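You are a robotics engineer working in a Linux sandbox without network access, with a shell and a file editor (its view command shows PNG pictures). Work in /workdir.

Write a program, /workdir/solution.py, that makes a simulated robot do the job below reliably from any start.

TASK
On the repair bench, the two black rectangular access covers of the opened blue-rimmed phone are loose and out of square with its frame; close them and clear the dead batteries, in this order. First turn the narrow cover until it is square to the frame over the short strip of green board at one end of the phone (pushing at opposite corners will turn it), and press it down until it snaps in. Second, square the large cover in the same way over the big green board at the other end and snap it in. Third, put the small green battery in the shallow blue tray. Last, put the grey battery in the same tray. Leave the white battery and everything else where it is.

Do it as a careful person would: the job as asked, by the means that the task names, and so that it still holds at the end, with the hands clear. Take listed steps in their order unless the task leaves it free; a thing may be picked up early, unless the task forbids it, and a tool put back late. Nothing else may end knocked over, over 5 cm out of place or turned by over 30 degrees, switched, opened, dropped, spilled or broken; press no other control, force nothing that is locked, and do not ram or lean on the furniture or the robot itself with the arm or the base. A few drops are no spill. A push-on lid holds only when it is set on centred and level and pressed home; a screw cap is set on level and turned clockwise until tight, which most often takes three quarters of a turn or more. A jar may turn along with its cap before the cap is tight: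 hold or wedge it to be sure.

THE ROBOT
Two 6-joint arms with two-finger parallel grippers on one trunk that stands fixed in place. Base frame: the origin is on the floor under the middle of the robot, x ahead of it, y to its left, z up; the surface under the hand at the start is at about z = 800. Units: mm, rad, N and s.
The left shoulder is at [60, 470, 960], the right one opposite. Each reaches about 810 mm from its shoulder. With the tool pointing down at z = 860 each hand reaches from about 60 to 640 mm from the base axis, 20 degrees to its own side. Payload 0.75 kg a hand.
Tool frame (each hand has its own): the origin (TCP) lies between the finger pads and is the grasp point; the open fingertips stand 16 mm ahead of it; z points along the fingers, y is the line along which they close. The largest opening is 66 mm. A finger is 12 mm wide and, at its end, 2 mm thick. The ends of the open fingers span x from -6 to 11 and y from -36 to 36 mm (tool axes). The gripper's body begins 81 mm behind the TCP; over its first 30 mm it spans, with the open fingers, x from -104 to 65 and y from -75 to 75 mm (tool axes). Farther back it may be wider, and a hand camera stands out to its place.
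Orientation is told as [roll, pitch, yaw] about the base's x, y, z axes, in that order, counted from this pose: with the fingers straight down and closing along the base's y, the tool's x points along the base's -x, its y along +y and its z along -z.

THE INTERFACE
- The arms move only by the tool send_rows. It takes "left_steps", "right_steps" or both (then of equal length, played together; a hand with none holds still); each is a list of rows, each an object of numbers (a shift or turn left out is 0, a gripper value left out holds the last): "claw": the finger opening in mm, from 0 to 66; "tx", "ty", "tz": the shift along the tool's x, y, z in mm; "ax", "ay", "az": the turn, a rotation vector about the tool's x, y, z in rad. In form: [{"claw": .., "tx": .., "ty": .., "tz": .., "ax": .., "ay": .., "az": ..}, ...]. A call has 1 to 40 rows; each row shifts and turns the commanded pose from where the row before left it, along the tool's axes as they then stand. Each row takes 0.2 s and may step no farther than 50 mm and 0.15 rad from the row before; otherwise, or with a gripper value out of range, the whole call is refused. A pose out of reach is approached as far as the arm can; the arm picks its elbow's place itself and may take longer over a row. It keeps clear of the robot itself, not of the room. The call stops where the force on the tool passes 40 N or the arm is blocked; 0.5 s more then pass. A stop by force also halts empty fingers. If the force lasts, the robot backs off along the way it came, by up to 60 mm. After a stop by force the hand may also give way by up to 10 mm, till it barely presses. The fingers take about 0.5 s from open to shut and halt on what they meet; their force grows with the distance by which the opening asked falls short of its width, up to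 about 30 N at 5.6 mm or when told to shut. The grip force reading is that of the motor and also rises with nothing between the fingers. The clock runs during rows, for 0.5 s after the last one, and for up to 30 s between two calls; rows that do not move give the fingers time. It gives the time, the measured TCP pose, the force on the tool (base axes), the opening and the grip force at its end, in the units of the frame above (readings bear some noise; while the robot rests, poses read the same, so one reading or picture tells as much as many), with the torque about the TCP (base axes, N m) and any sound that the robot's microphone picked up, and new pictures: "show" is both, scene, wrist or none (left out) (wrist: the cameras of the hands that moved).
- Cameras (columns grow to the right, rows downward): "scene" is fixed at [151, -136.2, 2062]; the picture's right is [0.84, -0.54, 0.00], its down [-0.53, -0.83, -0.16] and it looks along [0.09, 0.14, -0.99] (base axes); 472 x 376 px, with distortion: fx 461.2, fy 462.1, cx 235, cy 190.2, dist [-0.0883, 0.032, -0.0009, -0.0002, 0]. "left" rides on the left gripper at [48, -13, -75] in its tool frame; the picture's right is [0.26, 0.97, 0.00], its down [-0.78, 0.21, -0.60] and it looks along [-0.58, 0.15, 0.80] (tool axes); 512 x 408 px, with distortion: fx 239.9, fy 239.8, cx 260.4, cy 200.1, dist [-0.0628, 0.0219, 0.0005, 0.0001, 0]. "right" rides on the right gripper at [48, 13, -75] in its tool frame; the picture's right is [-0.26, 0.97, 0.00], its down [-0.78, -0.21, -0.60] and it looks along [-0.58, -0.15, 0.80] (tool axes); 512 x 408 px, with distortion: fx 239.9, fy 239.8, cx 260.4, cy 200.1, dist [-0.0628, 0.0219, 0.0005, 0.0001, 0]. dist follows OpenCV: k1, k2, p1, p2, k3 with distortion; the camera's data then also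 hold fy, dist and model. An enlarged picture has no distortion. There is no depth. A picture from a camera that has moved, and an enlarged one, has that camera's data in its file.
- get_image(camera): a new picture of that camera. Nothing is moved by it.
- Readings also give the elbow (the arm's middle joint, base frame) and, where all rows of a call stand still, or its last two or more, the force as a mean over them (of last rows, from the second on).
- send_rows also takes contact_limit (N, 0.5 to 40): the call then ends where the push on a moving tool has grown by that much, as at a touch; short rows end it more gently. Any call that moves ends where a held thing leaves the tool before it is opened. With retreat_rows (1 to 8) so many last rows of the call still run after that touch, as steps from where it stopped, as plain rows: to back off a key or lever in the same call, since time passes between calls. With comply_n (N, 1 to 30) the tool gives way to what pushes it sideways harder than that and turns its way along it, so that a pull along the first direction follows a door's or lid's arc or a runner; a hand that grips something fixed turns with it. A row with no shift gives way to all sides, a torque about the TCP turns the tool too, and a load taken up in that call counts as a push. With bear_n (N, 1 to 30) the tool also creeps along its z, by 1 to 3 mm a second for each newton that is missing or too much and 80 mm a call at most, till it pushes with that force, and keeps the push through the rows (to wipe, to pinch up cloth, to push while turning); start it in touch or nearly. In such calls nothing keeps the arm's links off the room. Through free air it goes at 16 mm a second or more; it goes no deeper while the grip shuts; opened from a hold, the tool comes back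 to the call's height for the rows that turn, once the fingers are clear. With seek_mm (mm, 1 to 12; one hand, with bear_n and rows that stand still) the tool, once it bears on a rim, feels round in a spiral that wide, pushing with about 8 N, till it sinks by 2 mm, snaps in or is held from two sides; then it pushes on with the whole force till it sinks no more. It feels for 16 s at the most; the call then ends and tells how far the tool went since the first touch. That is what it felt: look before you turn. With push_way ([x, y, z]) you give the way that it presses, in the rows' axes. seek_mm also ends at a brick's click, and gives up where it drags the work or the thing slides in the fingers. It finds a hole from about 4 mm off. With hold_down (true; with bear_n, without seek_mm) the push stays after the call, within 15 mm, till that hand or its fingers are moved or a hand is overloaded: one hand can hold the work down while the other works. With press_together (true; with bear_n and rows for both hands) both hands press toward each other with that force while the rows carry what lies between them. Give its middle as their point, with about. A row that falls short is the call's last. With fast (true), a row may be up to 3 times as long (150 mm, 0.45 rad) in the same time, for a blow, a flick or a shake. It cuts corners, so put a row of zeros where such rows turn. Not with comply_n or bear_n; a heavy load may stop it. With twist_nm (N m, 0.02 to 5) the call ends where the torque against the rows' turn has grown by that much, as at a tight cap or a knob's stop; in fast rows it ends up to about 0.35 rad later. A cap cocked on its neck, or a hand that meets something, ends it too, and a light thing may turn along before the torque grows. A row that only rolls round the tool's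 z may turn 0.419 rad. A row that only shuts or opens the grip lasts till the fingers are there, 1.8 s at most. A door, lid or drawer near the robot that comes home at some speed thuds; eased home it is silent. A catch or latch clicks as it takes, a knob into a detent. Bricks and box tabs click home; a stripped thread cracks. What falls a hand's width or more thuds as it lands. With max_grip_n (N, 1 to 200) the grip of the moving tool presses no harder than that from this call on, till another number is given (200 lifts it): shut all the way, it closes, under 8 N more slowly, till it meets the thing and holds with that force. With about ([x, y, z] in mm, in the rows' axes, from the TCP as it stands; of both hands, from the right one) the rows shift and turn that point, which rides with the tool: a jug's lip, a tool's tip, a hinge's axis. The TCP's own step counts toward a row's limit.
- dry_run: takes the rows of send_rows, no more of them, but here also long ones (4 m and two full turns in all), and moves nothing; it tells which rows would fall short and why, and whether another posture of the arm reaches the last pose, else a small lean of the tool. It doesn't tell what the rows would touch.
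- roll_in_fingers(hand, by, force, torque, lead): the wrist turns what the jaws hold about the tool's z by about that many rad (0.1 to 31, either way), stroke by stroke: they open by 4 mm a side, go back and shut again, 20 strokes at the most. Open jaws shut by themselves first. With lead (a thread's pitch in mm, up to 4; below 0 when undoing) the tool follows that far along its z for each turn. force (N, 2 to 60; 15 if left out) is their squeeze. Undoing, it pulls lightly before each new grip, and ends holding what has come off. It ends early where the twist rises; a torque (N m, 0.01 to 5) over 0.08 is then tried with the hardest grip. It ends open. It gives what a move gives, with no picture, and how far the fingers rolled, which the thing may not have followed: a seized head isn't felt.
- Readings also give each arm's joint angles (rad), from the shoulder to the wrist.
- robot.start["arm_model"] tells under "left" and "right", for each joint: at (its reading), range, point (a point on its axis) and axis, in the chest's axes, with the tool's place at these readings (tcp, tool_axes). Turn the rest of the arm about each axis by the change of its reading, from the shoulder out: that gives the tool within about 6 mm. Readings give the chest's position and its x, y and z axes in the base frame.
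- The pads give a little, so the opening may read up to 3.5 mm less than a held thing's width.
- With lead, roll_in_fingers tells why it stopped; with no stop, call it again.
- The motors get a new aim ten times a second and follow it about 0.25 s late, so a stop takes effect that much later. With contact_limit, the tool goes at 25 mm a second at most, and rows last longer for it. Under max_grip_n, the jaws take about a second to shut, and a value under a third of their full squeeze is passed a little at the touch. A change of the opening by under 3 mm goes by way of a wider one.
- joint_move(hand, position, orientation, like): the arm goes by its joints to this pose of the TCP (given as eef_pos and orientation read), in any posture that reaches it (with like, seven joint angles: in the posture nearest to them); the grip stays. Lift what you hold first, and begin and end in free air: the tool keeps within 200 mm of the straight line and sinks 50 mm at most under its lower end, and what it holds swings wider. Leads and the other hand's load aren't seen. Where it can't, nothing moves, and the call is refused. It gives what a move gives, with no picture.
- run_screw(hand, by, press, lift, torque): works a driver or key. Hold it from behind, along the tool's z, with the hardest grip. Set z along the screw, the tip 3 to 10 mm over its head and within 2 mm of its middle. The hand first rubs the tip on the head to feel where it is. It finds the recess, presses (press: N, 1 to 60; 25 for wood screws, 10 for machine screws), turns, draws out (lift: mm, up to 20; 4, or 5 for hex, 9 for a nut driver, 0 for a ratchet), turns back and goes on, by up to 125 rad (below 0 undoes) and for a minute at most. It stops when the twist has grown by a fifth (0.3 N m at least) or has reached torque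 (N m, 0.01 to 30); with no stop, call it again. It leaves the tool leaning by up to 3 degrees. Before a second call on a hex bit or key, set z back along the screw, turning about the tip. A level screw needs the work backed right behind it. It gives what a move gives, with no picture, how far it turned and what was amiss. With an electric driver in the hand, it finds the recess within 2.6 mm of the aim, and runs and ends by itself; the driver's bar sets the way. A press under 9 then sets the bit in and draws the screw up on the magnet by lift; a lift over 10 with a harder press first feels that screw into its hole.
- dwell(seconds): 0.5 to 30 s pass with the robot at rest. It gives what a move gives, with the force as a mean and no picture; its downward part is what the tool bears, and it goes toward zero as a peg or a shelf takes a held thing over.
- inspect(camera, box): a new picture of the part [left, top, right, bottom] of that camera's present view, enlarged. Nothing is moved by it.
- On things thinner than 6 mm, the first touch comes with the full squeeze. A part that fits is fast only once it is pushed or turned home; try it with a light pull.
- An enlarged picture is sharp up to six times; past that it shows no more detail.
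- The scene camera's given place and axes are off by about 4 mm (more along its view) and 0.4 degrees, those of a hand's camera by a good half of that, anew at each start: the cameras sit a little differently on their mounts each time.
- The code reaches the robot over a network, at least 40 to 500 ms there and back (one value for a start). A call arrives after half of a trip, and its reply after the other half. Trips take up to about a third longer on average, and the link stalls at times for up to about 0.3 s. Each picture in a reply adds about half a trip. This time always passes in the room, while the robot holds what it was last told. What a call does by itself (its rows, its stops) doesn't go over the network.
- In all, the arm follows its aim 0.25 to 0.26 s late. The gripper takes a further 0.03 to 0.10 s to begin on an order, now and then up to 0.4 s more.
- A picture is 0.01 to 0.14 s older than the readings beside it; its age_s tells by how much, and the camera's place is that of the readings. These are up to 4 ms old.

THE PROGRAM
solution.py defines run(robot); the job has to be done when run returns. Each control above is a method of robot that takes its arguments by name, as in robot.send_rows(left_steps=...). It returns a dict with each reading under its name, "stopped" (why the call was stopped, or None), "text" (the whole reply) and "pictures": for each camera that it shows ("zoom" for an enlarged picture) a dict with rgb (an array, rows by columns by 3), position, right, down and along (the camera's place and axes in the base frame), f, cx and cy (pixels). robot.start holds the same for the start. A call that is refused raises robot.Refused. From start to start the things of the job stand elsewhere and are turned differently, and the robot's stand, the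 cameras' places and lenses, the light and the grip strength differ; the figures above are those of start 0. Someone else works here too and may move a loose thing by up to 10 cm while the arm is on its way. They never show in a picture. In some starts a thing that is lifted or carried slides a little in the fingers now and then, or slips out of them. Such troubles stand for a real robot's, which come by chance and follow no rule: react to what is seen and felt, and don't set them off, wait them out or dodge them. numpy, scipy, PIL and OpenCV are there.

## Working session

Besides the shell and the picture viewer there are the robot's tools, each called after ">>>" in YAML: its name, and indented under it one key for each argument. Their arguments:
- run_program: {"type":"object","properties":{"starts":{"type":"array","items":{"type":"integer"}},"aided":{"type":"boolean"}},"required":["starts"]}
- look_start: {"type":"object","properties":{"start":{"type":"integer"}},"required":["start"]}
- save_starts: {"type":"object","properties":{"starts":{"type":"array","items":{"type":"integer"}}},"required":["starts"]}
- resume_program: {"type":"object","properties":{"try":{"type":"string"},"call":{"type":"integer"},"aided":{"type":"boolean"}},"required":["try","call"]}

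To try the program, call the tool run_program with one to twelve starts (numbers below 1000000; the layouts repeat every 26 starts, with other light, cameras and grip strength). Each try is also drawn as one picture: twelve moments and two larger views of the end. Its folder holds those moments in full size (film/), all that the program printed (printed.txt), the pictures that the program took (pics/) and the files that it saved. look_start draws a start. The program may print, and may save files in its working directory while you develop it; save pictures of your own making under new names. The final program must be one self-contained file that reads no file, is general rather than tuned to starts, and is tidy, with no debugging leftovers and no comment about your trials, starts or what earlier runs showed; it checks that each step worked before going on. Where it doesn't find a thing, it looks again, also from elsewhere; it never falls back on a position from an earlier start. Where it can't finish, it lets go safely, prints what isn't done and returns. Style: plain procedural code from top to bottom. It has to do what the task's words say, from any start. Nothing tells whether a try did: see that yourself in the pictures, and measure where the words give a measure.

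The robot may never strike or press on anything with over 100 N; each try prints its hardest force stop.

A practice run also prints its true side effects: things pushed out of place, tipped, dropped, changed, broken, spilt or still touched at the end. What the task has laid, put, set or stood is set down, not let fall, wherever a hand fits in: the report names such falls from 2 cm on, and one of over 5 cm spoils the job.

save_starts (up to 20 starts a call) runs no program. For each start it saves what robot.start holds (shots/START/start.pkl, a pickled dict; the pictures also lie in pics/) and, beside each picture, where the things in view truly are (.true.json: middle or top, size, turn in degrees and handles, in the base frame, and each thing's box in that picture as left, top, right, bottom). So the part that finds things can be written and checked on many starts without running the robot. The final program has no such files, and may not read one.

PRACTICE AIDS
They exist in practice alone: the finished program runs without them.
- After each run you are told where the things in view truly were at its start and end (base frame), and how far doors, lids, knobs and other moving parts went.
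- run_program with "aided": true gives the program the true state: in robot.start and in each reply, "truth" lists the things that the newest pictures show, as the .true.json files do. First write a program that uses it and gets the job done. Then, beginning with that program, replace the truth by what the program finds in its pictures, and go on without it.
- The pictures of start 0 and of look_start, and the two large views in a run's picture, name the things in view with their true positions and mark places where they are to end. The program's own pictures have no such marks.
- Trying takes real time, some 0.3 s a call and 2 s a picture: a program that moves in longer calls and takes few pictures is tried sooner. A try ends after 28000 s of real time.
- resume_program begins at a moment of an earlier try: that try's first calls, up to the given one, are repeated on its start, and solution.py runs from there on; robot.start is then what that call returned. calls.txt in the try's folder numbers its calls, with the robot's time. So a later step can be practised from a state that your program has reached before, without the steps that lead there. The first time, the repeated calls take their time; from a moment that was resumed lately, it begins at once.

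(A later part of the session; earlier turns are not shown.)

```bash
cd /workdir && dev/sum 461 455 442 445 2>&1 | cut -c1-200; cat dev/z1.py | head -50
```

```text
--- 461
survey 3 (any phone 0.80/1/0.09) (any tray 1.00/1/0.08) (any green 1.00/1/0.14) (any grey 1.00/1/0.05) [([445.4, -74.3, -18.2]), ([293.1, 12.7, 139.6]), ([340.3, 292 , 13
moves [-0 0 0.5] [0.9 1 1.1]
END calls 146 t 290.7 cpu 38
3 5 6 2 2 6 5 6 2 1 1 2 1 1 1 
--- 455
survey 3 (any phone 0.81/1/0.03) (any tray 1.00/1/0.08) (any green 1.00/1/0.03) (any grey 1.00/1/0.05) [([387.6, -131.5, -160.3]), ([265.9, 38.5, 154.8]), ([314 , 231.9, 
!! SETBACK 74 the tray has moved
moves [-0.2 0.5 0.1] [0.9 1 1.6]
END calls 118 t 250.8 cpu 33
2 4 2 1 1 3 1 1 1 1 1 
--- 442
survey 3 (any phone 0.80/1/0.06) (any tray 0.99/1/0.02) (any green 0.97/1/0.09) (any grey 1.00/1/0.03) [([368.9, -150.9, -89.7]), ([281.1, -21.8, -109.9]), ([315.6, 168.3
!! SETBACK 64 the right hand row 8 (right hand): the held thing left the tool
 move off 66 [1.4 1.5 8.1] z832
 move off 67 [0.7 0.6 8.5] z860
!! SETBACK 93 the left hand row 6 (left hand): the held thing left the tool
 move off 95 [0.3 -1.1 6 ] z835
 move off 96 [0.1 0.2 5.8] z860
 move off 102 [-3.4 2.1 -5.9] z1020
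moves [-0.4 -0.3 0.8] [1.4 1 2.4]
END calls 145 t 353.3 cpu 35
3 3 2 6 4 4 1 1 1 1 1 1 2 2 1 
--- 445
survey 3 (any phone 0.78/1/0.10) (any tray 1.00/1/0.03) (any green 0.99/1/0.22) (any grey 0.97/1/0.07) [([414.1, -114 , 93.6]), ([302 , -10.1, 174.3]), ([328.3, 260.6, -4
moves [-0.1 0.2 0.7] [0.9 1.4 1.2]
END calls 147 t 325.9 cpu 33
4 5 6 4 4 6 6 6 2 1 1 1 1 1 1 
import glob,re,pickle,numpy as np,os
R={'green':[],'grey':[],'narrow':[],'large':[]}; F=[]
for d in sorted(glob.glob('runs/0[34]*')):
    if int(d[5:8])<32 or not os.path.exists(d+'/rec.pkl') or not os.path.exists(d+'/log.txt'): continue
    cur=None; tips={}; seen=set(); rec=pickle.load(open(d+'/rec.pkl','rb'))
    for l in open(d+'/log.txt'):
        l=re.sub(' +',' ',l).replace('[ ','[')
        if l.startswith('tips'): tips[l.split()[1][0]]=float(l.strip().strip(']').split()[-1])
        if l.startswith('=='): cur=l.split()[1]
        m=re.match(r' (\d+) ([lr]) ',l)
        if m: n,side=int(m[1]),m[2]; last=l
        m=re.search(r'arrive x(\d) b \[.*?\] \[(.*?)\] z(\d+\.\d)',l)
        if m and cur in('green','grey') and float(m[3])<799.2 and cur not in seen and ' H ' not in last:
            seen.add(cur); s={'l':'left','r':'right'}[side]
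            R[cur].append((float(m[2].split()[2])-1,tips.get(side,np.nan),rec[n+int(m[1])][2][s+'_contact_force'][2],rec[n][2][s+'_contact_force'][2]))
    for i,(nm,k,r) in enumerate(rec):
        for s in('left','right'):
            if len(k.get(s+'_steps',[]))==9 and r[s+'_eef_pos'][2]>824 and not r['stopped']: F.append(r[s+'_contact_force'][2])
for k in('green','grey'):
    a=np.array(R[k]); print(k,len(a),'z over bench',a[:,0].mean().round(2),a[:,0].std().round(2),np.percentile(a[:,0],[0,10,50,90,100]),'corr tipz',np.corrcoef(a[:,0],a[:,1])[0,1].round(2),np.polyfit(a[:,1],a[:,0],1)[0].round(2),'F',np.percentile(a[:,2],[0,10,50,90,100]).round(1),'F before',np.percentile(a[:,3],[0,50,100]).round(1))
print(np.percentile(F,[1,10,50,90,99]))
```

>>> run_program:
  starts: [447,448,449,450,451,452,453,454,456,457,458,459]

```text
start 447: the program ran to its end; ended at 285 s after 138 calls; force stops 0; side effects: none; picture: runs/050_start447/film.png
truly, at the start (base frame, mm): blue opened phone middle [374.0, -131.0, 804.0], turned 122.0 degrees; old green battery middle [309.0, 23.0, 802.0], turned -94.0 degrees; shallow blue tray middle [452.0, 40.0, 806.0], turned 64.0 degrees; worn grey battery middle [359.0, 197.0, 802.0], turned 21.0 degrees; board cover middle [319.0, -146.0, 809.0], turned -172.0 degrees; speaker cover middle [415.0, -105.0, 806.0], turned 87.0 degrees; long tweezers middle [639.0, -153.0, 807.0], turned -88.0 degrees; board brush middle [620.0, 305.0, 807.0], turned -90.0 degrees; new white battery middle [600.0, -270.0, 806.0], turned -90.0 degrees; brass precision screwdriver middle [635.0, -129.0, 809.0], turned -94.0 degrees; full glue tube middle [648.0, -205.0, 812.0], turned -90.0 degrees; work board middle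 [665.0, -100.0, 802.0], turned -90.0 degrees; blue back cover middle [645.0, 50.0, 805.0], turned -93.0 degrees; iron cord middle [707.0, 203.0, 807.0]; red probe lead middle [498.0, 559.0, 802.0]; black probe lead middle [526.0, 560.0, 802.0]
truly, at the end (base frame, mm): blue opened phone middle [376.0, -132.0, 804.0], turned 124.0 degrees; old green battery middle [418.0, 56.0, 806.0], turned 153.0 degrees; shallow blue tray middle [452.0, 40.0, 806.0], turned 64.0 degrees; worn grey battery middle [472.0, 30.0, 806.0], turned -116.0 degrees; red probe lead middle [498.0, 559.0, 802.0]; board cover middle [337.0, -158.0, 805.0], turned 124.0 degrees; tool drawer middle [437.0, 461.0, 669.0], slid to 0.0 (shut 0.0, open 340.0); new white battery middle [600.0, -270.0, 806.0], turned -90.0 degrees; silver phone middle [640.0, -455.0, 804.0], turned -87.0 degrees; board brush middle [620.0, 305.0, 807.0], turned -90.0 degrees; replacement display middle [640.0, -365.0, 801.0], turned -90.0 degrees; speaker cover middle [431.0, -95.0, 805.0], turned 124.0 degrees; blue cleaning cloth middle [644.0, -568.0, 801.0]; full glue tube middle [648.0, -205.0, 812.0], turned -90.0 degrees
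truly, parts that move: tool drawer slides from 0 (shut) to 340 (open) mm: 0 at the start, 0 to 0 on the way, 0 at the end; display drawer slides from 0 (shut) to 340 (open) mm: 0 at the start, 0 to 0 on the way, 0 at the end
All done.

start 448: the program ran to its end; ended at 239 s after 120 calls; force stops 0; side effects: none; picture: runs/050_start448/film.png
truly, at the start (base frame, mm): blue opened phone middle [362.0, -139.0, 804.0], turned 54.0 degrees; old green battery middle [308.0, 51.0, 802.0], turned -87.0 degrees; shallow blue tray middle [464.0, 28.0, 806.0], turned 8.0 degrees; worn grey battery middle [294.0, 185.0, 802.0], turned 50.0 degrees; board cover middle [328.0, -94.0, 809.0], turned 120.0 degrees; speaker cover middle [402.0, -167.0, 806.0], turned 19.0 degrees; long tweezers middle [639.0, -153.0, 807.0], turned -88.0 degrees; brass precision screwdriver middle [635.0, -129.0, 809.0], turned -94.0 degrees; new white battery middle [600.0, -270.0, 806.0], turned -90.0 degrees; full glue tube middle [648.0, -205.0, 812.0], turned -90.0 degrees; work board middle [665.0, -100.0, 802.0], turned -90.0 degrees; blue back cover middle [645.0, 50.0, 805.0], turned -93.0 degrees; board brush middle [620.0, 305.0, 807.0], turned -90.0 degrees
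truly, at the end (base frame, mm): blue opened phone middle [362.0, -139.0, 804.0], turned 54.0 degrees; old green battery middle [456.0, 65.0, 806.0], turned -82.0 degrees; shallow blue tray middle [462.0, 28.0, 806.0], turned 9.0 degrees; worn grey battery middle [464.0, 3.0, 806.0], turned -172.0 degrees; red probe lead middle [498.0, 559.0, 802.0]; black probe lead middle [526.0, 560.0, 802.0]; speaker cover middle [415.0, -178.0, 805.0], turned 54.0 degrees; silver phone middle [640.0, -455.0, 804.0], turned -87.0 degrees; new white battery middle [600.0, -270.0, 806.0], turned -90.0 degrees; replacement display middle [640.0, -365.0, 801.0], turned -90.0 degrees; board brush middle [620.0, 305.0, 807.0], turned -90.0 degrees; board cover middle [324.0, -111.0, 805.0], turned 54.0 degrees; blue cleaning cloth middle [644.0, -568.0, 801.0]; full glue tube middle [648.0, -205.0, 812.0], turned -90.0 degrees
truly, parts that move: tool drawer slides from 0 (shut) to 340 (open) mm: 0 at the start, 0 to 0 on the way, 0 at the end
All done.

start 449: the program ran to its end; ended at 221 s after 119 calls; force stops 0; side effects: none; picture: runs/050_start449/film.png
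truly, at the start (base frame, mm): blue opened phone middle [427.0, -140.0, 804.0], turned 160.0 degrees; old green battery middle [224.0, 97.0, 802.0], turned 176.0 degrees; shallow blue tray middle [348.0, 48.0, 806.0], turned 67.0 degrees; worn grey battery middle [298.0, 197.0, 802.0], turned -69.0 degrees; speaker cover middle [443.0, -94.0, 806.0], turned 126.0 degrees; board cover middle [393.0, -185.0, 809.0], turned -134.0 degrees; long tweezers middle [589.0, -153.0, 807.0], turned -88.0 degrees; brass precision screwdriver middle [585.0, -129.0, 809.0], turned -94.0 degrees; new white battery middle [550.0, -270.0, 806.0], turned -90.0 degrees; work board middle [615.0, -100.0, 802.0], turned -90.0 degrees; full glue tube middle [598.0, -205.0, 812.0], turned -90.0 degrees; blue back cover middle [595.0, 50.0, 805.0], turned -93.0 degrees; board brush middle [570.0, 305.0, 807.0], turned -90.0 degrees; iron cord middle [657.0, 203.0, 807.0]; orange opening pick middle [699.0, -157.0, 804.0], turned -70.0 degrees; rubber band middle [710.0, -105.0, 805.0]
truly, at the end (base frame, mm): blue opened phone middle [426.0, -140.0, 804.0], turned 160.0 degrees; old green battery middle [313.0, 63.0, 806.0], turned 157.0 degrees; shallow blue tray middle [348.0, 48.0, 806.0], turned 67.0 degrees; worn grey battery middle [369.0, 40.0, 806.0], turned -113.0 degrees; red probe lead middle [448.0, 559.0, 802.0]; black probe lead middle [476.0, 560.0, 802.0]; board cover middle [410.0, -184.0, 805.0], turned 160.0 degrees; silver phone middle [590.0, -455.0, 804.0], turned -87.0 degrees; new white battery middle [550.0, -270.0, 806.0], turned -90.0 degrees; replacement display middle [590.0, -365.0, 801.0], turned -90.0 degrees; board brush middle [570.0, 305.0, 807.0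], turned -90.0 degrees; tool drawer middle [387.0, 461.0, 669.0], slid to 0.0 (shut 0.0, open 340.0); blue cleaning cloth middle [594.0, -568.0, 801.0]; full glue tube middle [598.0, -205.0, 812.0], turned -90.0 degrees; multimeter dial middle [652.0, 600.0, 835.0], turned to 0.0 degrees (shut 0.0, open 60.0); red probe middle [690.0, 495.0, 805.0], turned 90.0 degrees
truly, parts that move: tool drawer slides from 0 (shut) to 340 (open) mm: 0 at the start, 0 to 0 on the way, 0 at the end; multimeter dial turns from 0 (shut) to 60 (open) degrees: 0 at the start, 0 to 0 on the way, 0 at the end
All done.

start 450: the program ran to its end; ended at 307 s after 133 calls; force stops 0; side effects: none; picture: runs/050_start450/film.png
truly, at the start (base frame, mm): blue opened phone middle [362.0, -185.0, 804.0], turned 127.0 degrees; old green battery middle [336.0, -41.0, 802.0], turned 118.0 degrees; shallow blue tray middle [470.0, 10.0, 806.0], turned -90.0 degrees; worn grey battery middle [305.0, 64.0, 802.0], turned -2.0 degrees; board cover middle [309.0, -204.0, 809.0], turned -167.0 degrees; speaker cover middle [401.0, -155.0, 806.0], turned 92.0 degrees; long tweezers middle [639.0, -203.0, 807.0], turned -88.0 degrees; new white battery middle [600.0, -320.0, 806.0], turned -90.0 degrees; brass precision screwdriver middle [635.0, -179.0, 809.0], turned -94.0 degrees; full glue tube middle [648.0, -255.0, 812.0], turned -90.0 degrees; work board middle [665.0, -150.0, 802.0], turned -90.0 degrees; board brush middle [620.0, 255.0, 807.0], turned -90.0 degrees; blue back cover middle [645.0, 0.0, 805.0], turned -93.0 degrees; replacement display middle [640.0, -415.0, 801.0], turned -90.0 degrees; iron cord middle [707.0, 153.0, 807.0]; orange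 opening pick middle [749.0, -207.0, 804.0], turned -70.0 degrees
truly, at the end (base frame, mm): blue opened phone middle [361.0, -186.0, 804.0], turned 128.0 degrees; old green battery middle [434.0, 9.0, 806.0], turned 180.0 degrees; shallow blue tray middle [472.0, 10.0, 806.0], turned -90.0 degrees; worn grey battery middle [493.0, 9.0, 806.0], turned -1.0 degrees; red probe lead middle [498.0, 509.0, 802.0]; black probe lead middle [526.0, 510.0, 802.0]; board cover middle [324.0, -215.0, 805.0], turned 128.0 degrees; new white battery middle [600.0, -320.0, 806.0], turned -90.0 degrees; speaker cover middle [413.0, -146.0, 805.0], turned 128.0 degrees; tool drawer middle [437.0, 411.0, 669.0], slid to 0.0 (shut 0.0, open 340.0); replacement display middle [640.0, -415.0, 801.0], turned -90.0 degrees; silver phone middle [640.0, -505.0, 804.0], turned -87.0 degrees; board brush middle [620.0, 255.0, 807.0], turned -90.0 degrees; full glue tube middle [648.0, -255.0, 812.0], turned -90.0 degrees; multimeter dial middle [702.0, 550.0, 835.0], turned to 0.0 degrees (shut 0.0, open 60.0); long tweezers middle [639.0, -203.0, 807.0], turned -88.0 degrees
truly, parts that move: tool drawer slides from 0 (shut) to 340 (open) mm: 0 at the start, 0 to 0 on the way, 0 at the end; multimeter dial turns from 0 (shut) to 60 (open) degrees: 0 at the start, 0 to 0 on the way, 0 at the end
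Setback: the right hand stopped in row 12 (right hand): the held thing left the tool.
All done.

start 451: the program ran to its end; ended at 208 s after 113 calls; force stops 0; side effects: none; picture: runs/050_start451/film.png
truly, at the start (base frame, mm): blue opened phone middle [383.0, -69.0, 804.0], turned -30.0 degrees; old green battery middle [231.0, -48.0, 802.0], turned -143.0 degrees; shallow blue tray middle [307.0, 91.0, 806.0], turned -88.0 degrees; worn grey battery middle [362.0, 275.0, 802.0], turned 65.0 degrees; speaker cover middle [359.0, -112.0, 806.0], turned -65.0 degrees; board cover middle [424.0, -30.0, 809.0], turned 36.0 degrees; long tweezers middle [589.0, -103.0, 807.0], turned -88.0 degrees; brass precision screwdriver middle [585.0, -79.0, 809.0], turned -94.0 degrees; new white battery middle [550.0, -220.0, 806.0], turned -90.0 degrees; full glue tube middle [598.0, -155.0, 812.0], turned -90.0 degrees; work board middle [615.0, -50.0, 802.0], turned -90.0 degrees; blue back cover middle [595.0, 100.0, 805.0], turned -93.0 degrees; orange opening pick middle [699.0, -107.0, 804.0], turned -70.0 degrees; replacement display middle [590.0, -315.0, 801.0], turned -90.0 degrees; rubber band middle [710.0, -55.0, 805.0]; rubber band middle [710.0, 10.0, 805.0]
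truly, at the end (base frame, mm): blue opened phone middle [381.0, -70.0, 804.0], turned -30.0 degrees; old green battery middle [268.0, 91.0, 806.0], turned -177.0 degrees; shallow blue tray middle [307.0, 91.0, 806.0], turned -88.0 degrees; worn grey battery middle [327.0, 92.0, 806.0], turned 2.0 degrees; red probe lead middle [448.0, 609.0, 802.0]; board brush middle [570.0, 355.0, 807.0], turned -90.0 degrees; silver phone middle [590.0, -405.0, 804.0], turned -87.0 degrees; blue cleaning cloth middle [594.0, -518.0, 801.0]; replacement display middle [590.0, -315.0, 801.0], turned -90.0 degrees; new white battery middle [550.0, -220.0, 806.0], turned -90.0 degrees; speaker cover middle [348.0, -127.0, 805.0], turned -31.0 degrees; tool drawer middle [387.0, 511.0, 669.0], slid to 0.0 (shut 0.0, open 340.0); iron cord middle [657.0, 253.0, 807.0]; full glue tube middle [598.0, -155.0, 812.0], turned -90.0 degrees; parcel scale middle [650.0, -650.0, 810.0], turned -90.0 degrees
truly, parts that move: tool drawer slides from 0 (shut) to 340 (open) mm: 0 at the start, 0 to 0 on the way, 0 at the end
All done.

start 452: the program ran to its end; ended at 270 s after 140 calls; force stops 0; side effects: none; picture: runs/050_start452/film.png
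truly, at the start (base frame, mm): blue opened phone middle [321.0, -113.0, 804.0], turned 95.0 degrees; old green battery middle [262.0, 20.0, 802.0], turned 167.0 degrees; shallow blue tray middle [404.0, 52.0, 806.0], turned 171.0 degrees; worn grey battery middle [306.0, 199.0, 802.0], turned -75.0 degrees; board cover middle [265.0, -102.0, 809.0], turned 161.0 degrees; speaker cover middle [370.0, -108.0, 806.0], turned 61.0 degrees; long tweezers middle [589.0, -203.0, 807.0], turned -88.0 degrees; blue back cover middle [595.0, 0.0, 805.0], turned -93.0 degrees; brass precision screwdriver middle [585.0, -179.0, 809.0], turned -94.0 degrees; work board middle [615.0, -150.0, 802.0], turned -90.0 degrees; new white battery middle [550.0, -320.0, 806.0], turned -90.0 degrees; full glue tube middle [598.0, -255.0, 812.0], turned -90.0 degrees
truly, at the end (base frame, mm): blue opened phone middle [320.0, -114.0, 804.0], turned 96.0 degrees; old green battery middle [425.0, 168.0, 806.0], turned -99.0 degrees; shallow blue tray middle [419.0, 131.0, 806.0], turned 171.0 degrees; worn grey battery middle [415.0, 110.0, 806.0], turned -100.0 degrees; red probe lead middle [448.0, 509.0, 802.0]; black probe lead middle [476.0, 510.0, 802.0]; new white battery middle [550.0, -320.0, 806.0], turned -90.0 degrees; replacement display middle [590.0, -415.0, 801.0], turned -90.0 degrees; silver phone middle [590.0, -505.0, 804.0], turned -87.0 degrees; board brush middle [570.0, 255.0, 807.0], turned -90.0 degrees; full glue tube middle [598.0, -255.0, 812.0], turned -90.0 degrees; board cover middle [273.0, -119.0, 805.0], turned 95.0 degrees; multimeter dial middle [652.0, 550.0, 835.0], turned to 0.0 degrees (shut 0.0, open 60.0); speaker cover middle [385.0, -107.0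, 805.0], turned 96.0 degrees; long tweezers middle [589.0, -203.0, 807.0], turned -88.0 degrees; blue cleaning cloth middle [594.0, -618.0, 801.0]
truly, parts that move: tool drawer slides from 0 (shut) to 340 (open) mm: 0 at the start, 0 to 0 on the way, 0 at the end; multimeter dial turns from 0 (shut) to 60 (open) degrees: 0 at the start, 0 to 0 on the way, 0 at the end
Setback: the tray has moved.
All done.

start 453: the program ran to its end; ended at 310 s after 138 calls; force stops 0; side effects: none; picture: runs/050_start453/film.png
truly, at the start (base frame, mm): blue opened phone middle [484.0, -81.0, 804.0], turned -168.0 degrees; old green battery middle [339.0, 51.0, 802.0], turned -100.0 degrees; shallow blue tray middle [525.0, 98.0, 806.0], turned 176.0 degrees; worn grey battery middle [392.0, 188.0, 802.0], turned -27.0 degrees; speaker cover middle [473.0, -33.0, 806.0], turned 157.0 degrees; board cover middle [479.0, -137.0, 809.0], turned -102.0 degrees; long tweezers middle [689.0, -103.0, 807.0], turned -88.0 degrees; new white battery middle [650.0, -220.0, 806.0], turned -90.0 degrees; brass precision screwdriver middle [685.0, -79.0, 809.0], turned -94.0 degrees; full glue tube middle [698.0, -155.0, 812.0], turned -90.0 degrees; work board middle [715.0, -50.0, 802.0], turned -90.0 degrees; blue back cover middle [695.0, 100.0, 805.0], turned -93.0 degrees
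truly, at the end (base frame, mm): blue opened phone middle [482.0, -80.0, 804.0], turned -167.0 degrees; old green battery middle [527.0, 135.0, 806.0], turned -94.0 degrees; shallow blue tray middle [525.0, 98.0, 806.0], turned 175.0 degrees; worn grey battery middle [524.0, 76.0, 806.0], turned -95.0 degrees; red probe lead middle [548.0, 609.0, 802.0]; black probe lead middle [576.0, 610.0, 802.0]; board cover middle [492.0, -126.0, 805.0], turned -167.0 degrees; board brush middle [670.0, 355.0, 807.0], turned -90.0 degrees; silver phone middle [690.0, -405.0, 804.0], turned -87.0 degrees; blue cleaning cloth middle [694.0, -518.0, 801.0]; replacement display middle [690.0, -315.0, 801.0], turned -90.0 degrees; new white battery middle [650.0, -220.0, 806.0], turned -90.0 degrees
truly, parts that move: tool drawer slides from 0 (shut) to 340 (open) mm: 0 at the start, 0 to 0 on the way, 0 at the end
Setback: the left hand stopped in row 10 (left hand): the held thing left the tool.
All done.

start 454: the program ran to its end; ended at 254 s after 115 calls; force stops 0; side effects: none; picture: runs/050_start454/film.png
truly, at the start (base frame, mm): blue opened phone middle [451.0, -182.0, 804.0], turned -29.0 degrees; old green battery middle [365.0, 16.0, 802.0], turned 121.0 degrees; shallow blue tray middle [499.0, 17.0, 806.0], turned 1.0 degrees; worn grey battery middle [388.0, 193.0, 802.0], turned 69.0 degrees; speaker cover middle [428.0, -225.0, 806.0], turned -63.0 degrees; board cover middle [492.0, -142.0, 809.0], turned 37.0 degrees; long tweezers middle [689.0, -203.0, 807.0], turned -88.0 degrees; blue back cover middle [695.0, 0.0, 805.0], turned -93.0 degrees; brass precision screwdriver middle [685.0, -179.0, 809.0], turned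 -94.0 degrees; work board middle [715.0, -150.0, 802.0], turned -90.0 degrees; new white battery middle [650.0, -320.0, 806.0], turned -90.0 degrees; full glue tube middle [698.0, -255.0, 812.0], turned -90.0 degrees
truly, at the end (base frame, mm): blue opened phone middle [450.0, -183.0, 804.0], turned -29.0 degrees; old green battery middle [498.0, 47.0, 806.0], turned 91.0 degrees; shallow blue tray middle [499.0, 17.0, 806.0], turned 1.0 degrees; worn grey battery middle [499.0, -9.0, 809.0], turned 180.0 degrees; speaker cover middle [418.0, -241.0, 805.0], turned -29.0 degrees; red probe lead middle [548.0, 509.0, 802.0]; black probe lead middle [576.0, 510.0, 802.0]; board cover middle [472.0, -142.0, 805.0], turned -29.0 degrees; new white battery middle [650.0, -320.0, 806.0], turned -90.0 degrees; replacement display middle [690.0, -415.0, 801.0], turned -90.0 degrees; silver phone middle [690.0, -505.0, 804.0], turned -87.0 degrees; board brush middle [670.0, 255.0, 807.0], turned -90.0 degrees
truly, parts that move: tool drawer slides from 0 (shut) to 340 (open) mm: 0 at the start, 0 to 0 on the way, 0 at the end
Setback: the right hand stopped in row 5 (right hand): the held thing left the tool.
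All done.

start 456: the program ran to its end; ended at 232 s after 118 calls; force stops 0; side effects: none; picture: runs/050_start456/film.png
truly, at the start (base frame, mm): blue opened phone middle [357.0, -113.0, 804.0], turned -46.0 degrees; old green battery middle [267.0, 14.0, 802.0], turned -95.0 degrees; shallow blue tray middle [410.0, 130.0, 806.0], turned -159.0 degrees; worn grey battery middle [250.0, 112.0, 802.0], turned 55.0 degrees; speaker cover middle [322.0, -147.0, 806.0], turned -81.0 degrees; board cover middle [407.0, -87.0, 809.0], turned 20.0 degrees; blue back cover middle [595.0, 50.0, 805.0], turned -93.0 degrees; board brush middle [570.0, 305.0, 807.0], turned -90.0 degrees; long tweezers middle [589.0, -153.0, 807.0], turned -88.0 degrees; brass precision screwdriver middle [585.0, -129.0, 809.0], turned -94.0 degrees; iron cord middle [657.0, 203.0, 807.0]; new white battery middle [550.0, -270.0, 806.0], turned -90.0 degrees; work board middle [615.0, -100.0, 802.0], turned -90.0 degrees; full glue tube middle [598.0, -205.0, 812.0], turned -90.0 degrees
truly, at the end (base frame, mm): blue opened phone middle [355.0, -115.0, 804.0], turned -46.0 degrees; old green battery middle [397.0, 165.0, 806.0], turned -70.0 degrees; shallow blue tray middle [411.0, 130.0, 806.0], turned -159.0 degrees; worn grey battery middle [417.0, 109.0, 806.0], turned 110.0 degrees; red probe lead middle [448.0, 559.0, 802.0]; black probe lead middle [476.0, 560.0, 802.0]; silver phone middle [590.0, -455.0, 804.0], turned -87.0 degrees; new white battery middle [550.0, -270.0, 806.0], turned -90.0 degrees; replacement display middle [590.0, -365.0, 801.0], turned -90.0 degrees; board brush middle [570.0, 305.0, 807.0], turned -90.0 degrees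; speaker cover middle [307.0, -160.0, 805.0], turned -46.0 degrees; tool drawer middle [387.0, 461.0, 669.0], slid to 0.0 (shut 0.0, open 340.0); blue cleaning cloth middle [594.0, -568.0, 801.0]; full glue tube middle [598.0, -205.0, 812.0], turned -90.0 degrees; red probe middle [691.0, 495.0, 805.0], turned 90.0 degrees; board cover middle [389.0, -82.0, 805.0], turned -46.0 degrees
truly, parts that move: tool drawer slides from 0 (shut) to 340 (open) mm: 0 at the start, 0 to 0 on the way, 0 at the end; multimeter dial turns from 0 (shut) to 60 (open) degrees: 0 at the start, 0 to 0 on the way, 0 at the end
All done.

start 457: the program ran to its end; ended at 296 s after 147 calls; force stops 0; side effects: none; picture: runs/050_start457/film.png
truly, at the start (base frame, mm): blue opened phone middle [503.0, -128.0, 804.0], turned -40.0 degrees; old green battery middle [376.0, -66.0, 802.0], turned -91.0 degrees; shallow blue tray middle [377.0, 73.0, 806.0], turned -21.0 degrees; worn grey battery middle [483.0, 217.0, 802.0], turned -165.0 degrees; speaker cover middle [472.0, -166.0, 806.0], turned -74.0 degrees; board cover middle [550.0, -97.0, 809.0], turned 26.0 degrees; long tweezers middle [689.0, -153.0, 807.0], turned -88.0 degrees; new white battery middle [650.0, -270.0, 806.0], turned -90.0 degrees; brass precision screwdriver middle [685.0, -129.0, 809.0], turned -94.0 degrees; full glue tube middle [698.0, -205.0, 812.0], turned -90.0 degrees; work board middle [715.0, -100.0, 802.0], turned -90.0 degrees
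truly, at the end (base frame, mm): blue opened phone middle [493.0, -135.0, 804.0], turned -39.0 degrees; old green battery middle [363.0, 37.0, 806.0], turned -110.0 degrees; shallow blue tray middle [377.0, 73.0, 806.0], turned -21.0 degrees; worn grey battery middle [386.0, 94.0, 806.0], turned 159.0 degrees; red probe lead middle [548.0, 559.0, 802.0]; speaker cover middle [451.0, -187.0, 805.0], turned -39.0 degrees; black probe lead middle [576.0, 560.0, 802.0]; new white battery middle [650.0, -270.0, 806.0], turned -90.0 degrees; silver phone middle [690.0, -455.0, 804.0], turned -87.0 degrees; replacement display middle [690.0, -365.0, 801.0], turned -90.0 degrees; board cover middle [522.0, -98.0, 805.0], turned -39.0 degrees; blue cleaning cloth middle [694.0, -568.0, 801.0]
truly, parts that move: tool drawer slides from 0 (shut) to 340 (open) mm: 0 at the start, 0 to 0 on the way, 0 at the end
All done.

start 458: the program ran to its end; ended at 218 s after 106 calls; force stops 0; side effects: none; picture: runs/050_start458/film.png
truly, at the start (base frame, mm): blue opened phone middle [312.0, -132.0, 804.0], turned -163.0 degrees; old green battery middle [296.0, 0.0, 802.0], turned -179.0 degrees; shallow blue tray middle [414.0, 70.0, 806.0], turned -5.0 degrees; worn grey battery middle [282.0, 230.0, 802.0], turned -77.0 degrees; speaker cover middle [297.0, -86.0, 806.0], turned 162.0 degrees; board cover middle [312.0, -189.0, 809.0], turned -97.0 degrees; board brush middle [570.0, 305.0, 807.0], turned -90.0 degrees; iron cord middle [657.0, 203.0, 807.0]; red probe lead middle [448.0, 559.0, 802.0]; blue back cover middle [595.0, 50.0, 805.0], turned -93.0 degrees; black probe lead middle [476.0, 560.0, 802.0]; long tweezers middle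 [589.0, -153.0, 807.0], turned -88.0 degrees; gold phone chassis middle [720.0, 395.0, 803.0], turned -90.0 degrees; brass precision screwdriver middle [585.0, -129.0, 809.0], turned -94.0 degrees; red probe middle [691.0, 495.0, 805.0], turned 90.0 degrees; new white battery middle [550.0, -270.0, 806.0], turned -90.0 degrees
truly, at the end (base frame, mm): blue opened phone middle [310.0, -133.0, 804.0], turned -163.0 degrees; old green battery middle [415.0, 108.0, 806.0], turned -94.0 degrees; shallow blue tray middle [414.0, 67.0, 806.0], turned -5.0 degrees; worn grey battery middle [411.0, 48.0, 806.0], turned -95.0 degrees; red probe lead middle [448.0, 559.0, 802.0]; black probe lead middle [476.0, 560.0, 802.0]; board cover middle [324.0, -178.0, 805.0], turned -163.0 degrees; silver phone middle [590.0, -455.0, 804.0], turned -87.0 degrees; new white battery middle [550.0, -270.0, 806.0], turned -90.0 degrees; replacement display middle [590.0, -365.0, 801.0], turned -90.0 degrees; blue cleaning cloth middle [594.0, -568.0, 801.0]; full glue tube middle [598.0, -205.0, 812.0], turned -90.0 degrees; long tweezers middle [589.0, -153.0, 807.0], turned -88.0 degrees; speaker cover middle [291.0, -70.0, 805.0], turned -163.0 degrees
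truly, parts that move: multimeter dial turns from 0 (shut) to 60 (open) degrees: 0 at the start, 0 to 0 on the way, 0 at the end
All done.

start 459: the program ran to its end; ended at 402 s after 204 calls; force stops 0; side effects: none; picture: runs/050_start459/film.png
truly, at the start (base frame, mm): blue opened phone middle [411.0, -136.0, 804.0], turned -80.0 degrees; old green battery middle [325.0, 78.0, 802.0], turned 167.0 degrees; shallow blue tray middle [455.0, 57.0, 806.0], turned -26.0 degrees; worn grey battery middle [322.0, 223.0, 802.0], turned -10.0 degrees; speaker cover middle [363.0, -145.0, 806.0], turned -115.0 degrees; board cover middle [467.0, -143.0, 809.0], turned -14.0 degrees; board brush middle [620.0, 305.0, 807.0], turned -90.0 degrees; long tweezers middle [639.0, -153.0, 807.0], turned -88.0 degrees; brass precision screwdriver middle [635.0, -129.0, 809.0], turned -94.0 degrees; new white battery middle [600.0, -270.0, 806.0], turned -90.0 degrees; blue back cover middle [645.0, 50.0, 805.0], turned -93.0 degrees; work board middle [665.0, -100.0, 802.0], turned -90.0 degrees; full glue tube middle [648.0, -205.0, 812.0], turned -90.0 degrees; iron cord middle [707.0, 203.0, 807.0]; tool drawer middle [437.0, 461.0, 669.0], slid to 0.0 (shut 0.0, open 340.0); red probe lead middle [498.0, 559.0, 802.0]
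truly, at the end (base frame, mm): blue opened phone middle [409.0, -136.0, 804.0], turned -79.0 degrees; old green battery middle [473.0, 88.0, 806.0], turned -116.0 degrees; shallow blue tray middle [456.0, 55.0, 806.0], turned -25.0 degrees; worn grey battery middle [446.0, 35.0, 806.0], turned -116.0 degrees; red probe lead middle [498.0, 559.0, 802.0]; black probe lead middle [526.0, 560.0, 802.0]; speaker cover middle [344.0, -148.0, 805.0], turned -79.0 degrees; tool drawer middle [437.0, 461.0, 669.0], slid to 0.0 (shut 0.0, open 340.0); new white battery middle [600.0, -270.0, 806.0], turned -90.0 degrees; silver phone middle [640.0, -455.0, 804.0], turned -87.0 degrees; replacement display middle [640.0, -365.0, 801.0], turned -90.0 degrees; board brush middle [620.0, 305.0, 807.0], turned -90.0 degrees; board cover middle [456.0, -127.0, 805.0], turned -79.0 degrees; blue cleaning cloth middle [644.0, -568.0, 801.0]; full glue tube middle [648.0, -205.0, 812.0], turned -90.0 degrees; multimeter dial middle [702.0, 600.0, 835.0], turned to 0.0 degrees (shut 0.0, open 60.0)
truly, parts that move: tool drawer slides from 0 (shut) to 340 (open) mm: 0 at the start, 0 to 0 on the way, 0 at the end; multimeter dial turns from 0 (shut) to 60 (open) degrees: 0 at the start, 0 to 0 on the way, 0 at the end
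Setback: the right hand stopped in row 9 (right hand): the held thing left the tool.
Setback: the left hand stopped in row 10 (left hand): the held thing left the tool.
Setback: the green battery is not in the fingers.
Setback: the left hand stopped in row 12 (left hand): the held thing left the tool.
All done.
```

```bash
cd /workdir && W=190 dev/lg 454 55 | grep -v '^ *[0-9]* [lr] *get' | head -90; ls runs/050_start454/film | tail -4
```

```text
 56 r z853.4 phone 1.00/0.66/0.11 large 0.96/1/0.00 rel [0.1 -0.2 0 0.5] base [452.3 -185.1 -28.9]
 58 r z822.1 phone 1.00/0.60/0.12 large 0.89/1/0.00 rel [0.2 -0.2 0 0.4] base [452.4 -185.3 -28.8]
 press 6 59
 HEARD 60 snap
 63 r z860.6 phone 1.00/0.61/0.11 large 0.98/1/0.00 rel [-0.5 -0.2 0 0.4] base [451.7 -185.4 -28.8]
== green battery 63 t 140.7
 66 l z862.7 green 1.00/1/0.03 [364 13.6 800 0 0 121.5]
plan left [0 -20.6 180 ] [38.5 90 ] [483 559]
 68 l z861.1 tray 0.97/0.72/0.05 [499.6 14.5 800 0 0 1.1]
 70 l z852.6 green 1.00/1/0.04 [364.1 13.9 800 0 0 121.5]
 72 l z819.1 green 0.99/1/0.04 [364.1 14.4 800 0 0 121.5]
 arrive x4 b [1 0.7 -1.6] [0 -0.7 1.2] z801.6 [-0.2 -0.1 0 ]
 81 l H z827.2 tray 0.93/0.71/0.04 green 0.95/0.85/0.04 rel [0.2 41.3 24.4 1 0.5 88.9] base [499.4 11.2 2 ]
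 arrive x2 b [1.3 0.4 0.3] [-0.3 0.3 0.8] z812.2 [0.3 0.2 -0.1]
 84 l H z813.2 (any tray 0.78/0.67/0.05) tray 0.78/0.67/0.05 green 0.91/0.84/0.05 rel [-0.6 41 10.4 0.2 -0.2 90.5] base [498.9 9.5 1.3]
 arrive x1 b [1.5 0.4 0.6] [-0.8 -0.1 -0.8] z812.2 [0.3 0.3 0.1]
 86 l H z811.4 tray 0.85/0.67/0.08 green 0.97/0.85/0.04 rel [-0.4 37.4 8.6 0.4 -0.4 89.7] base [499.1 9.9 1.6]
 move off 89 [0.4 0.5 5.3] z825
 move off 90 [0.8 0.2 5.4] z860
 91 l z865.1 tray 0.97/0.77/0.04 green 0.99/1/0.04 rel [-0.4 31.4 3.7 0 0 90.7] base [498.4 14.4 1.3]
== grey battery 91 t 201.2
 93 l z863.1 grey 0.93/1/0.11 [388 192.3 800 0 0 68.8]
plan left [0 34.4 -90 ] [-23.5 180 ] [551 563]
 95 l z863.4 tray 1.00/0.73/0.07 [499.8 14.8 800 0 0 0.9]
 97 l z851.1 grey 1.00/1/0.11 [386.9 191.4 800 0 0 68.9]
 99 l z819.2 grey 0.99/1/0.12 [386.6 191.3 800 0 0 68.9]
 arrive x2 b [1.5 0.4 0.6] [0.2 -0.4 1.6] z803.2 [0.2 0.2 0.1]
 107 l H z828.1 tray 1.00/0.51/0.04 grey 0.69/0.88/0.13 rel [-0.9 -25.5 23.7 0.7 -0.3 -179.9] base [499.1 15.1 1 ]
 arrive x1 b [1.8 0.4 0.7] [-1 -0.1 -0.5] z818.4 [0.1 0.1 -0.1]
 109 l H z817.6 tray 0.98/0.65/0.03 grey 0.63/0.87/0.12 rel [-0.8 -23.9 13.2 0 -0.1 179.3] base [499.4 15 1 ]
 move off 112 [-0.3 -0.8 5.2] z833
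 move off 113 [-0.4 -0.3 6.8] z860
 114 l z867.0 tray 0.97/0.79/0.04 grey 0.84/1/0.10 rel [-0.8 -25.4 7.4 -3.2 0.1 179 ] base [499.1 15.3 1 ]
moves [-0.3 0 1.7] [1.1 1.4 2.4]
END calls 115 t 254.1 cpu 32
08_169s.png
09_205s.png
10_228s.png
11_254s.png
```

View /workdir/runs/050_start454/film.png

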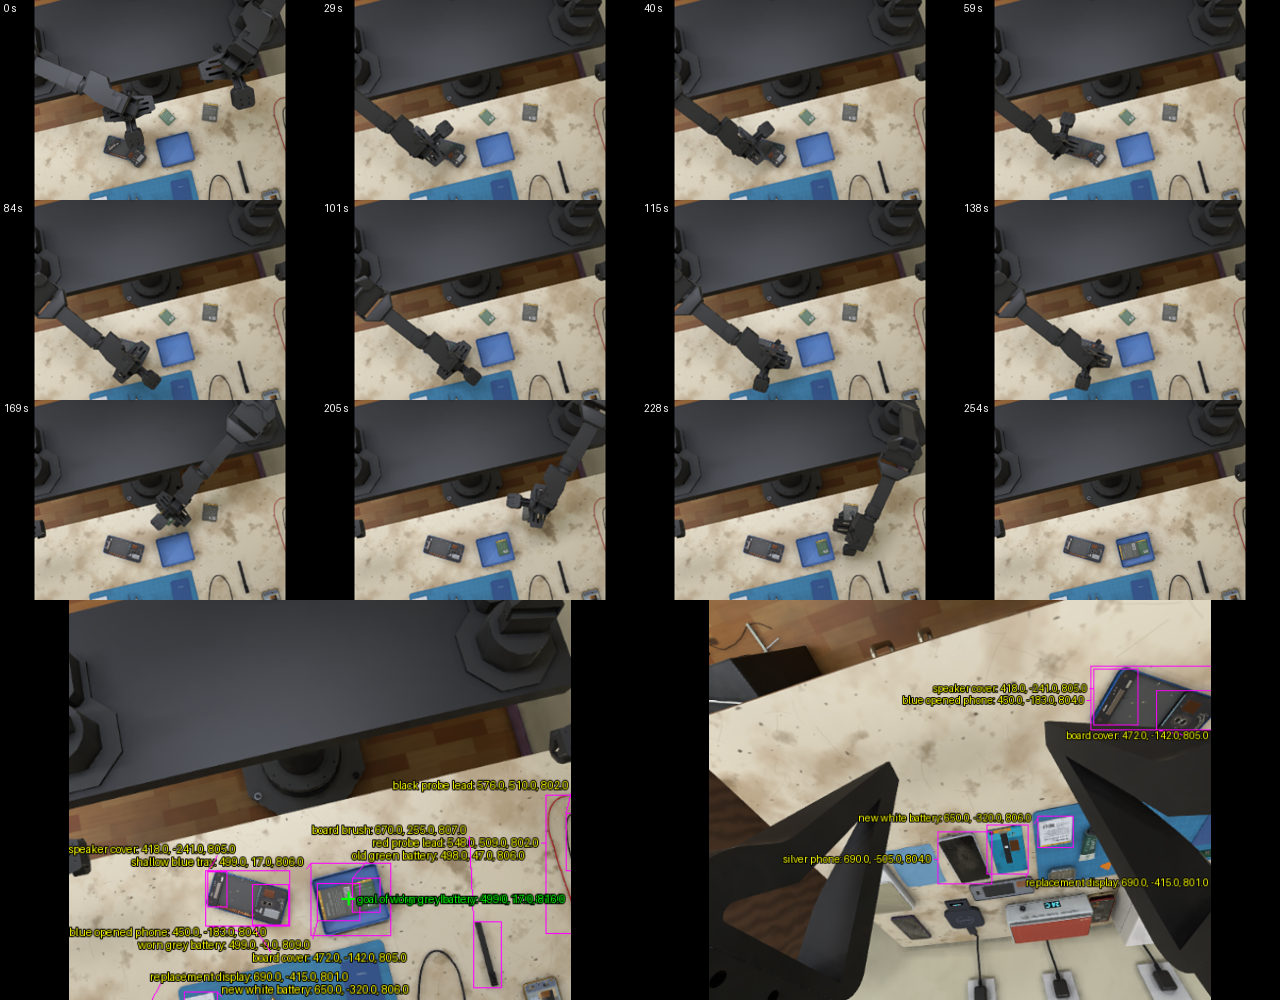

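```bash
cd /workdir && W=190 dev/lg 459 | awk '/== green/ {p=1} p' | head -70; cat runs/050_start459/printed.txt
```

```text
== green battery 74 t 154.5
 77 l z856.4 green 0.99/1/0.05 [323 76 800 0 0 168.6]
plan left [0 0 180] [38.5 -90 ] [483 560]
 79 l z858.7 tray 0.99/0.77/0.03 [454.4 56.6 800 0 0 -25.5]
 81 l z843.4 green 0.99/1/0.05 [322.4 77.9 800 0 0 168.6]
 83 l z812.6 green 0.97/1/0.06 [323.1 77.3 800 0 0 168.6]
 arrive x5 b [0 0 0] [1.7 -1.7 2.2] z799.0 [-0.1 -0.1 0 ]
!! SETBACK 93 the left hand row 10 (left hand): the held thing left the tool
 move off 95 [0.7 -1.6 18.2] z827
 recover 96
 arrive x1 b [0 0 0] [-0.9 -1.8 18.3] z858.1 [-1.5 -1.2 -0.4]
 arrive x1 b [-0.4 0.1 -0.3] [1.3 -0.2 1 ] z876.3 [-0.1 -0.2 -0.2]
== green battery 98 t 197.6
 100 l z858.6 tray 0.90/0.59/0.04 green 0.75/0.84/0.05 rel [-74.6 -24 6.1 10.1 -2.8 -91.7] base [455.6 56 -24.9]
plan left [0 0 180] [38.5 -90 ] [516 563]
slide green battery [-24.81 3.1 0 ]
 102 l z859.0 tray 1.00/0.34/0.04 green 0.80/1/0.08 rel [-75.2 -24.1 9.1 15 0.2 -90.4] base [457.5 56.1 -25.2]
 move off 104 [-0.4 -1.9 8.6] z808
 108 l z859.6 tray 1.00/0.71/0.04 green 0.78/1/0.07 [365.6 67.6 800 0 0 -114.7]
 110 l z856.4 green 0.98/1/0.05 [364.7 65.5 800 0 0 -114.5]
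plan left [0 0 180] [38.5 -90 ] [509 566]
slide green battery [-24.87 2.55 0 ]
 112 l z858.8 green 0.96/1/0.05 [364.5 65.9 800 0 0 -114.5]
 move off 114 [1.7 -0.5 5.4] z799
 move off 115 [1.5 -2.8 5.9] z799
 118 l z861.0 green 0.97/1/0.07 [338.8 65.9 800 0 0 -115.3]
 120 l z859.8 green 0.97/1/0.06 [339.7 65 800 0 0 -115.3]
plan left [0 6.9 180 ] [38.5 -90 ] [483 559]
 122 l z861.3 tray 0.91/0.84/0.04 [456.1 53.5 800 0 0 -25 ]
 124 l z845.1 green 1.00/1/0.05 [339.2 65.4 800 0 0 -115.1]
 126 l z815.4 green 1.00/1/0.04 [339.5 66.1 800 0 0 -115.1]
 arrive x2 b [0 0 0] [0.6 0.3 2.5] z799.9 [0.2 -0.3 0.3]
 width 50.3 60.0
!! SETBACK 133 the green battery is not in the fingers
== green battery 136 t 270.6
 138 l z859.7 tray 0.93/0.84/0.10 green 0.96/0.81/0.05 rel [-29.8 15.8 9 -8.1 0.3 -89.8] base [457.7 53.1 -25.2]
plan left [0 0 180] [38.5 -90 ] [545 565]
 140 l z856.7 tray 0.81/0.78/0.04 [456.4 54.7 800 0 0 -25.1]
 142 l z851.3 tray 0.96/0.37/0.05 green 0.98/1/0.07 rel [-29.8 16 9.5 -9.3 -1.1 -89.7] base [455.2 53.3 -25.5]
 144 l z822.3 tray 0.95/0.34/0.07 green 0.95/1/0.06 rel [-29.9 16.4 8.9 -9.1 -0.7 -89.8] base [455.4 52.9 -25.6]
 arrive x2 b [0 0 0] [0.2 -1 2.2] z807.9 [-0.1 -0.1 -0.1]
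 152 l H z822.2 tray 1.00/0.25/0.05 green 0.97/0.85/0.07 rel [0.8 37 21.1 -0.2 -1.4 -90.1] base [453.8 53 -25.3]
 arrive x4 b [0 0 0] [-0.1 -0.2 -2.4] z810.5 [0.4 0.3 0.1]
 157 l H z808.2 tray 1.00/0.36/0.06 green 0.82/0.86/0.07 rel [0.6 38.2 7.1 -0.5 0.4 -90.3] base [453.5 53.6 -24.8]
 162 l z857.1 tray 1.00/0.49/0.05 green 1.00/1/0.07 rel [1.6 37.4 3.7 0 0 -90.4] base [453.5 53.8 -25 ]
== grey battery 162 t 322.9
 164 l z860.3 grey 1.00/1/0.04 [319.8 222.7 800 0 0 -9.1]
plan left [0 6.9 -90 ] [-22 -90] [379 556]
 166 l z856.9 tray 1.00/0.78/0.04 [455.7 54.5 800 0 0 -24.9]
 168 l z847.0 grey 1.00/1/0.06 [320.2 222.1 800 0 0 -9.2]
 170 l z816.7 grey 0.93/1/0.05 [320.3 221.9 800 0 0 -9 ]
 arrive x1 b [0 0 0] [-0.7 0.6 2.4] z799.9 [-0.1 0.1 0.3]
!! SETBACK 176 the left hand row 12 (left hand): the held thing left the tool
 move off 178 [1.9 -0.3 14.6] z833
 move off 179 [0.5 0.3 15 ] z860
 recover 179
 arrive x1 b [0 0 0] [0.9 0.9 16.4] z875.0 [-1.6 -2 0.8]
 arrive x1 b [0 0.1 0.4] [-0.1 -0.5 -1.2] z891.5 [0.2 0.3 -0.2]
== grey battery 181 t 355.2
 183 l z860.2 grey 0.97/1/0.04 [374 144.8 800 0 0 -54.4]
plan left [0 6.9 -90 ] [-22 -90] [451 557]
 185 l z860.2 tray 0.99/0.79/0.03 [455.7 54.6 800 0 0 -24.7]
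 187 l z847.3 grey 0.86/1/0.04 [374.3 144.4 800 0 0 -54.7]
 189 l z818.1 (any grey 0.76/1/0.04) grey 0.76/1/0.04 [373.8 144.2 800 0 0 -54.4]
 arrive x1 b [0 0 0] [0.3 1 2.5] z799.9 [-0.1 -0.2 -0.3]
 195 l H z824.4 tray 1.00/0.50/0.06 grey 0.82/0.90/0.05 rel [-3.5 -20.3 22.1 0 0.4 -89.7] base [454.7 52.8 -24.7]
 arrive x2 b [0.8 -2.2 1.1] [-0.8 -0.4 -0.8] z811.7 [0.2 0.2 0 ]
 198 l H z810.9 tray 0.99/0.47/0.09 grey 0.83/0.90/0.06 rel [-0.5 -22.7 8.6 -0.2 0.1 -89.8] base [454.5 53.4 -24.7]
 203 l z860.4 tray 1.00/0.69/0.05 grey 0.88/1/0.05 rel [-0.2 -22.6 3.7 0 0 -90 ] base [454.7 53.2 -24.8]
moves [-0.3 0.1 1.1] [1.4 1.3 3.7]
Setback: the right hand stopped in row 9 (right hand): the held thing left the tool.
Setback: the left hand stopped in row 10 (left hand): the held thing left the tool.
Setback: the green battery is not in the fingers.
Setback: the left hand stopped in row 12 (left hand): the held thing left the tool.
All done.
```

```bash
cd /workdir && for f in runs/*/log.txt; do awk -v f=$f '/^== /{step=$2} /SETBACK/ {sub(/.*SETBACK [0-9]+ /,""); gsub(/row [0-9]+/,"row"); gsub(/(left|right) hand/,"hand"); print step ": " substr($0,1,80)}' $f; done | sed 's/  */ /g; s/[0-9]\+/N/g' | sort | uniq -c | sort -rn | head -40; ls runs | wc -l; ls runs/050_start459
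```

```text
     15 large: the hand stopped in row (hand): the held thing left the tool
     13 large: the large cover has not snapped in
     12 grey: the hand was stopped: stopped in row (hand): the held thing left the tool; the c
     11 grey: the hand stopped in row (hand): the force on the tool passed its limit at N N (
     11 grey: the grey battery is not in the fingers
     10 grey: the hand stopped in row (hand): the held thing left the tool
      8 green: the tray has moved
      8 green: the green battery is not in the fingers
      7 large: the hand was stopped: stopped in row (hand): the held thing left the tool; the c
      6 narrow: lost sight of the narrow cover
      6 large: the large cover is not in the fingers
      6 green: the hand was stopped: stopped in row (hand): the held thing left the tool; the c
      6 green: the hand stopped in row (hand): the held thing left the tool
      6 green: lost sight of the green battery
      5 grey: cannot find the grey battery or the tray
      4 large: lost sight of the large cover
      4 grey: the hand cannot reach [ N. N. N.]
      3 narrow: the narrow cover is not in the fingers
      3 narrow: the narrow cover does not lie in its seat
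      3 narrow: the hand stopped in row (hand): the held thing left the tool
      3 large: the large cover does not lie in the frame
      3 grey: the hand cannot reach [N. N. N.]
      3 grey: the grey battery has moved
      3 grey: test drop
      3 grey: lost sight of the grey battery
      3 green: test drop
      2 narrow: cannot find the narrow cover or the phone
      2 large: the phone has moved under the large cover
      2 large: the fingers did not come down around the large cover
      2 large: cannot get at the large cover
      2 green: the green battery has moved
      1 narrow: the narrow cover stays out of reach
      1 narrow: cannot get at the narrow cover
      1 large: the large cover does not lie in its seat
      1 large: the hand stopped in row (hand): the force on the tool passed its limit at N N (
      1 large: the hand cannot reach [N. -N. N.]
      1 grey: the grey battery does not lie in the tray
      1 grey: the fingers did not come down around the grey battery
      1 grey: lost sight of the tray
      1 green: the tray has moved under the green battery
149
calls.txt
film
film.png
log.txt
pics
printed.txt
rec.pkl
seen.pkl
solution.py
```

```bash
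cd /workdir && for f in runs/*/log.txt; do awk -v f=$f '/^== /{step=$2} /HEARD/ {s=s " " step ":" $3 $4} END {print s}' $f; done | sort | uniq -c | sort -rn | head -30; grep -l "battery has moved" runs/*/log.txt
```

```text
    101  narrow:snap large:snap
     32 
      3  :snap
      2  narrow:snap
      1  narrow:snap narrow:pop
      1  :pop
runs/021_start208/log.txt
runs/032_start372/log.txt
runs/032_start382/log.txt
```

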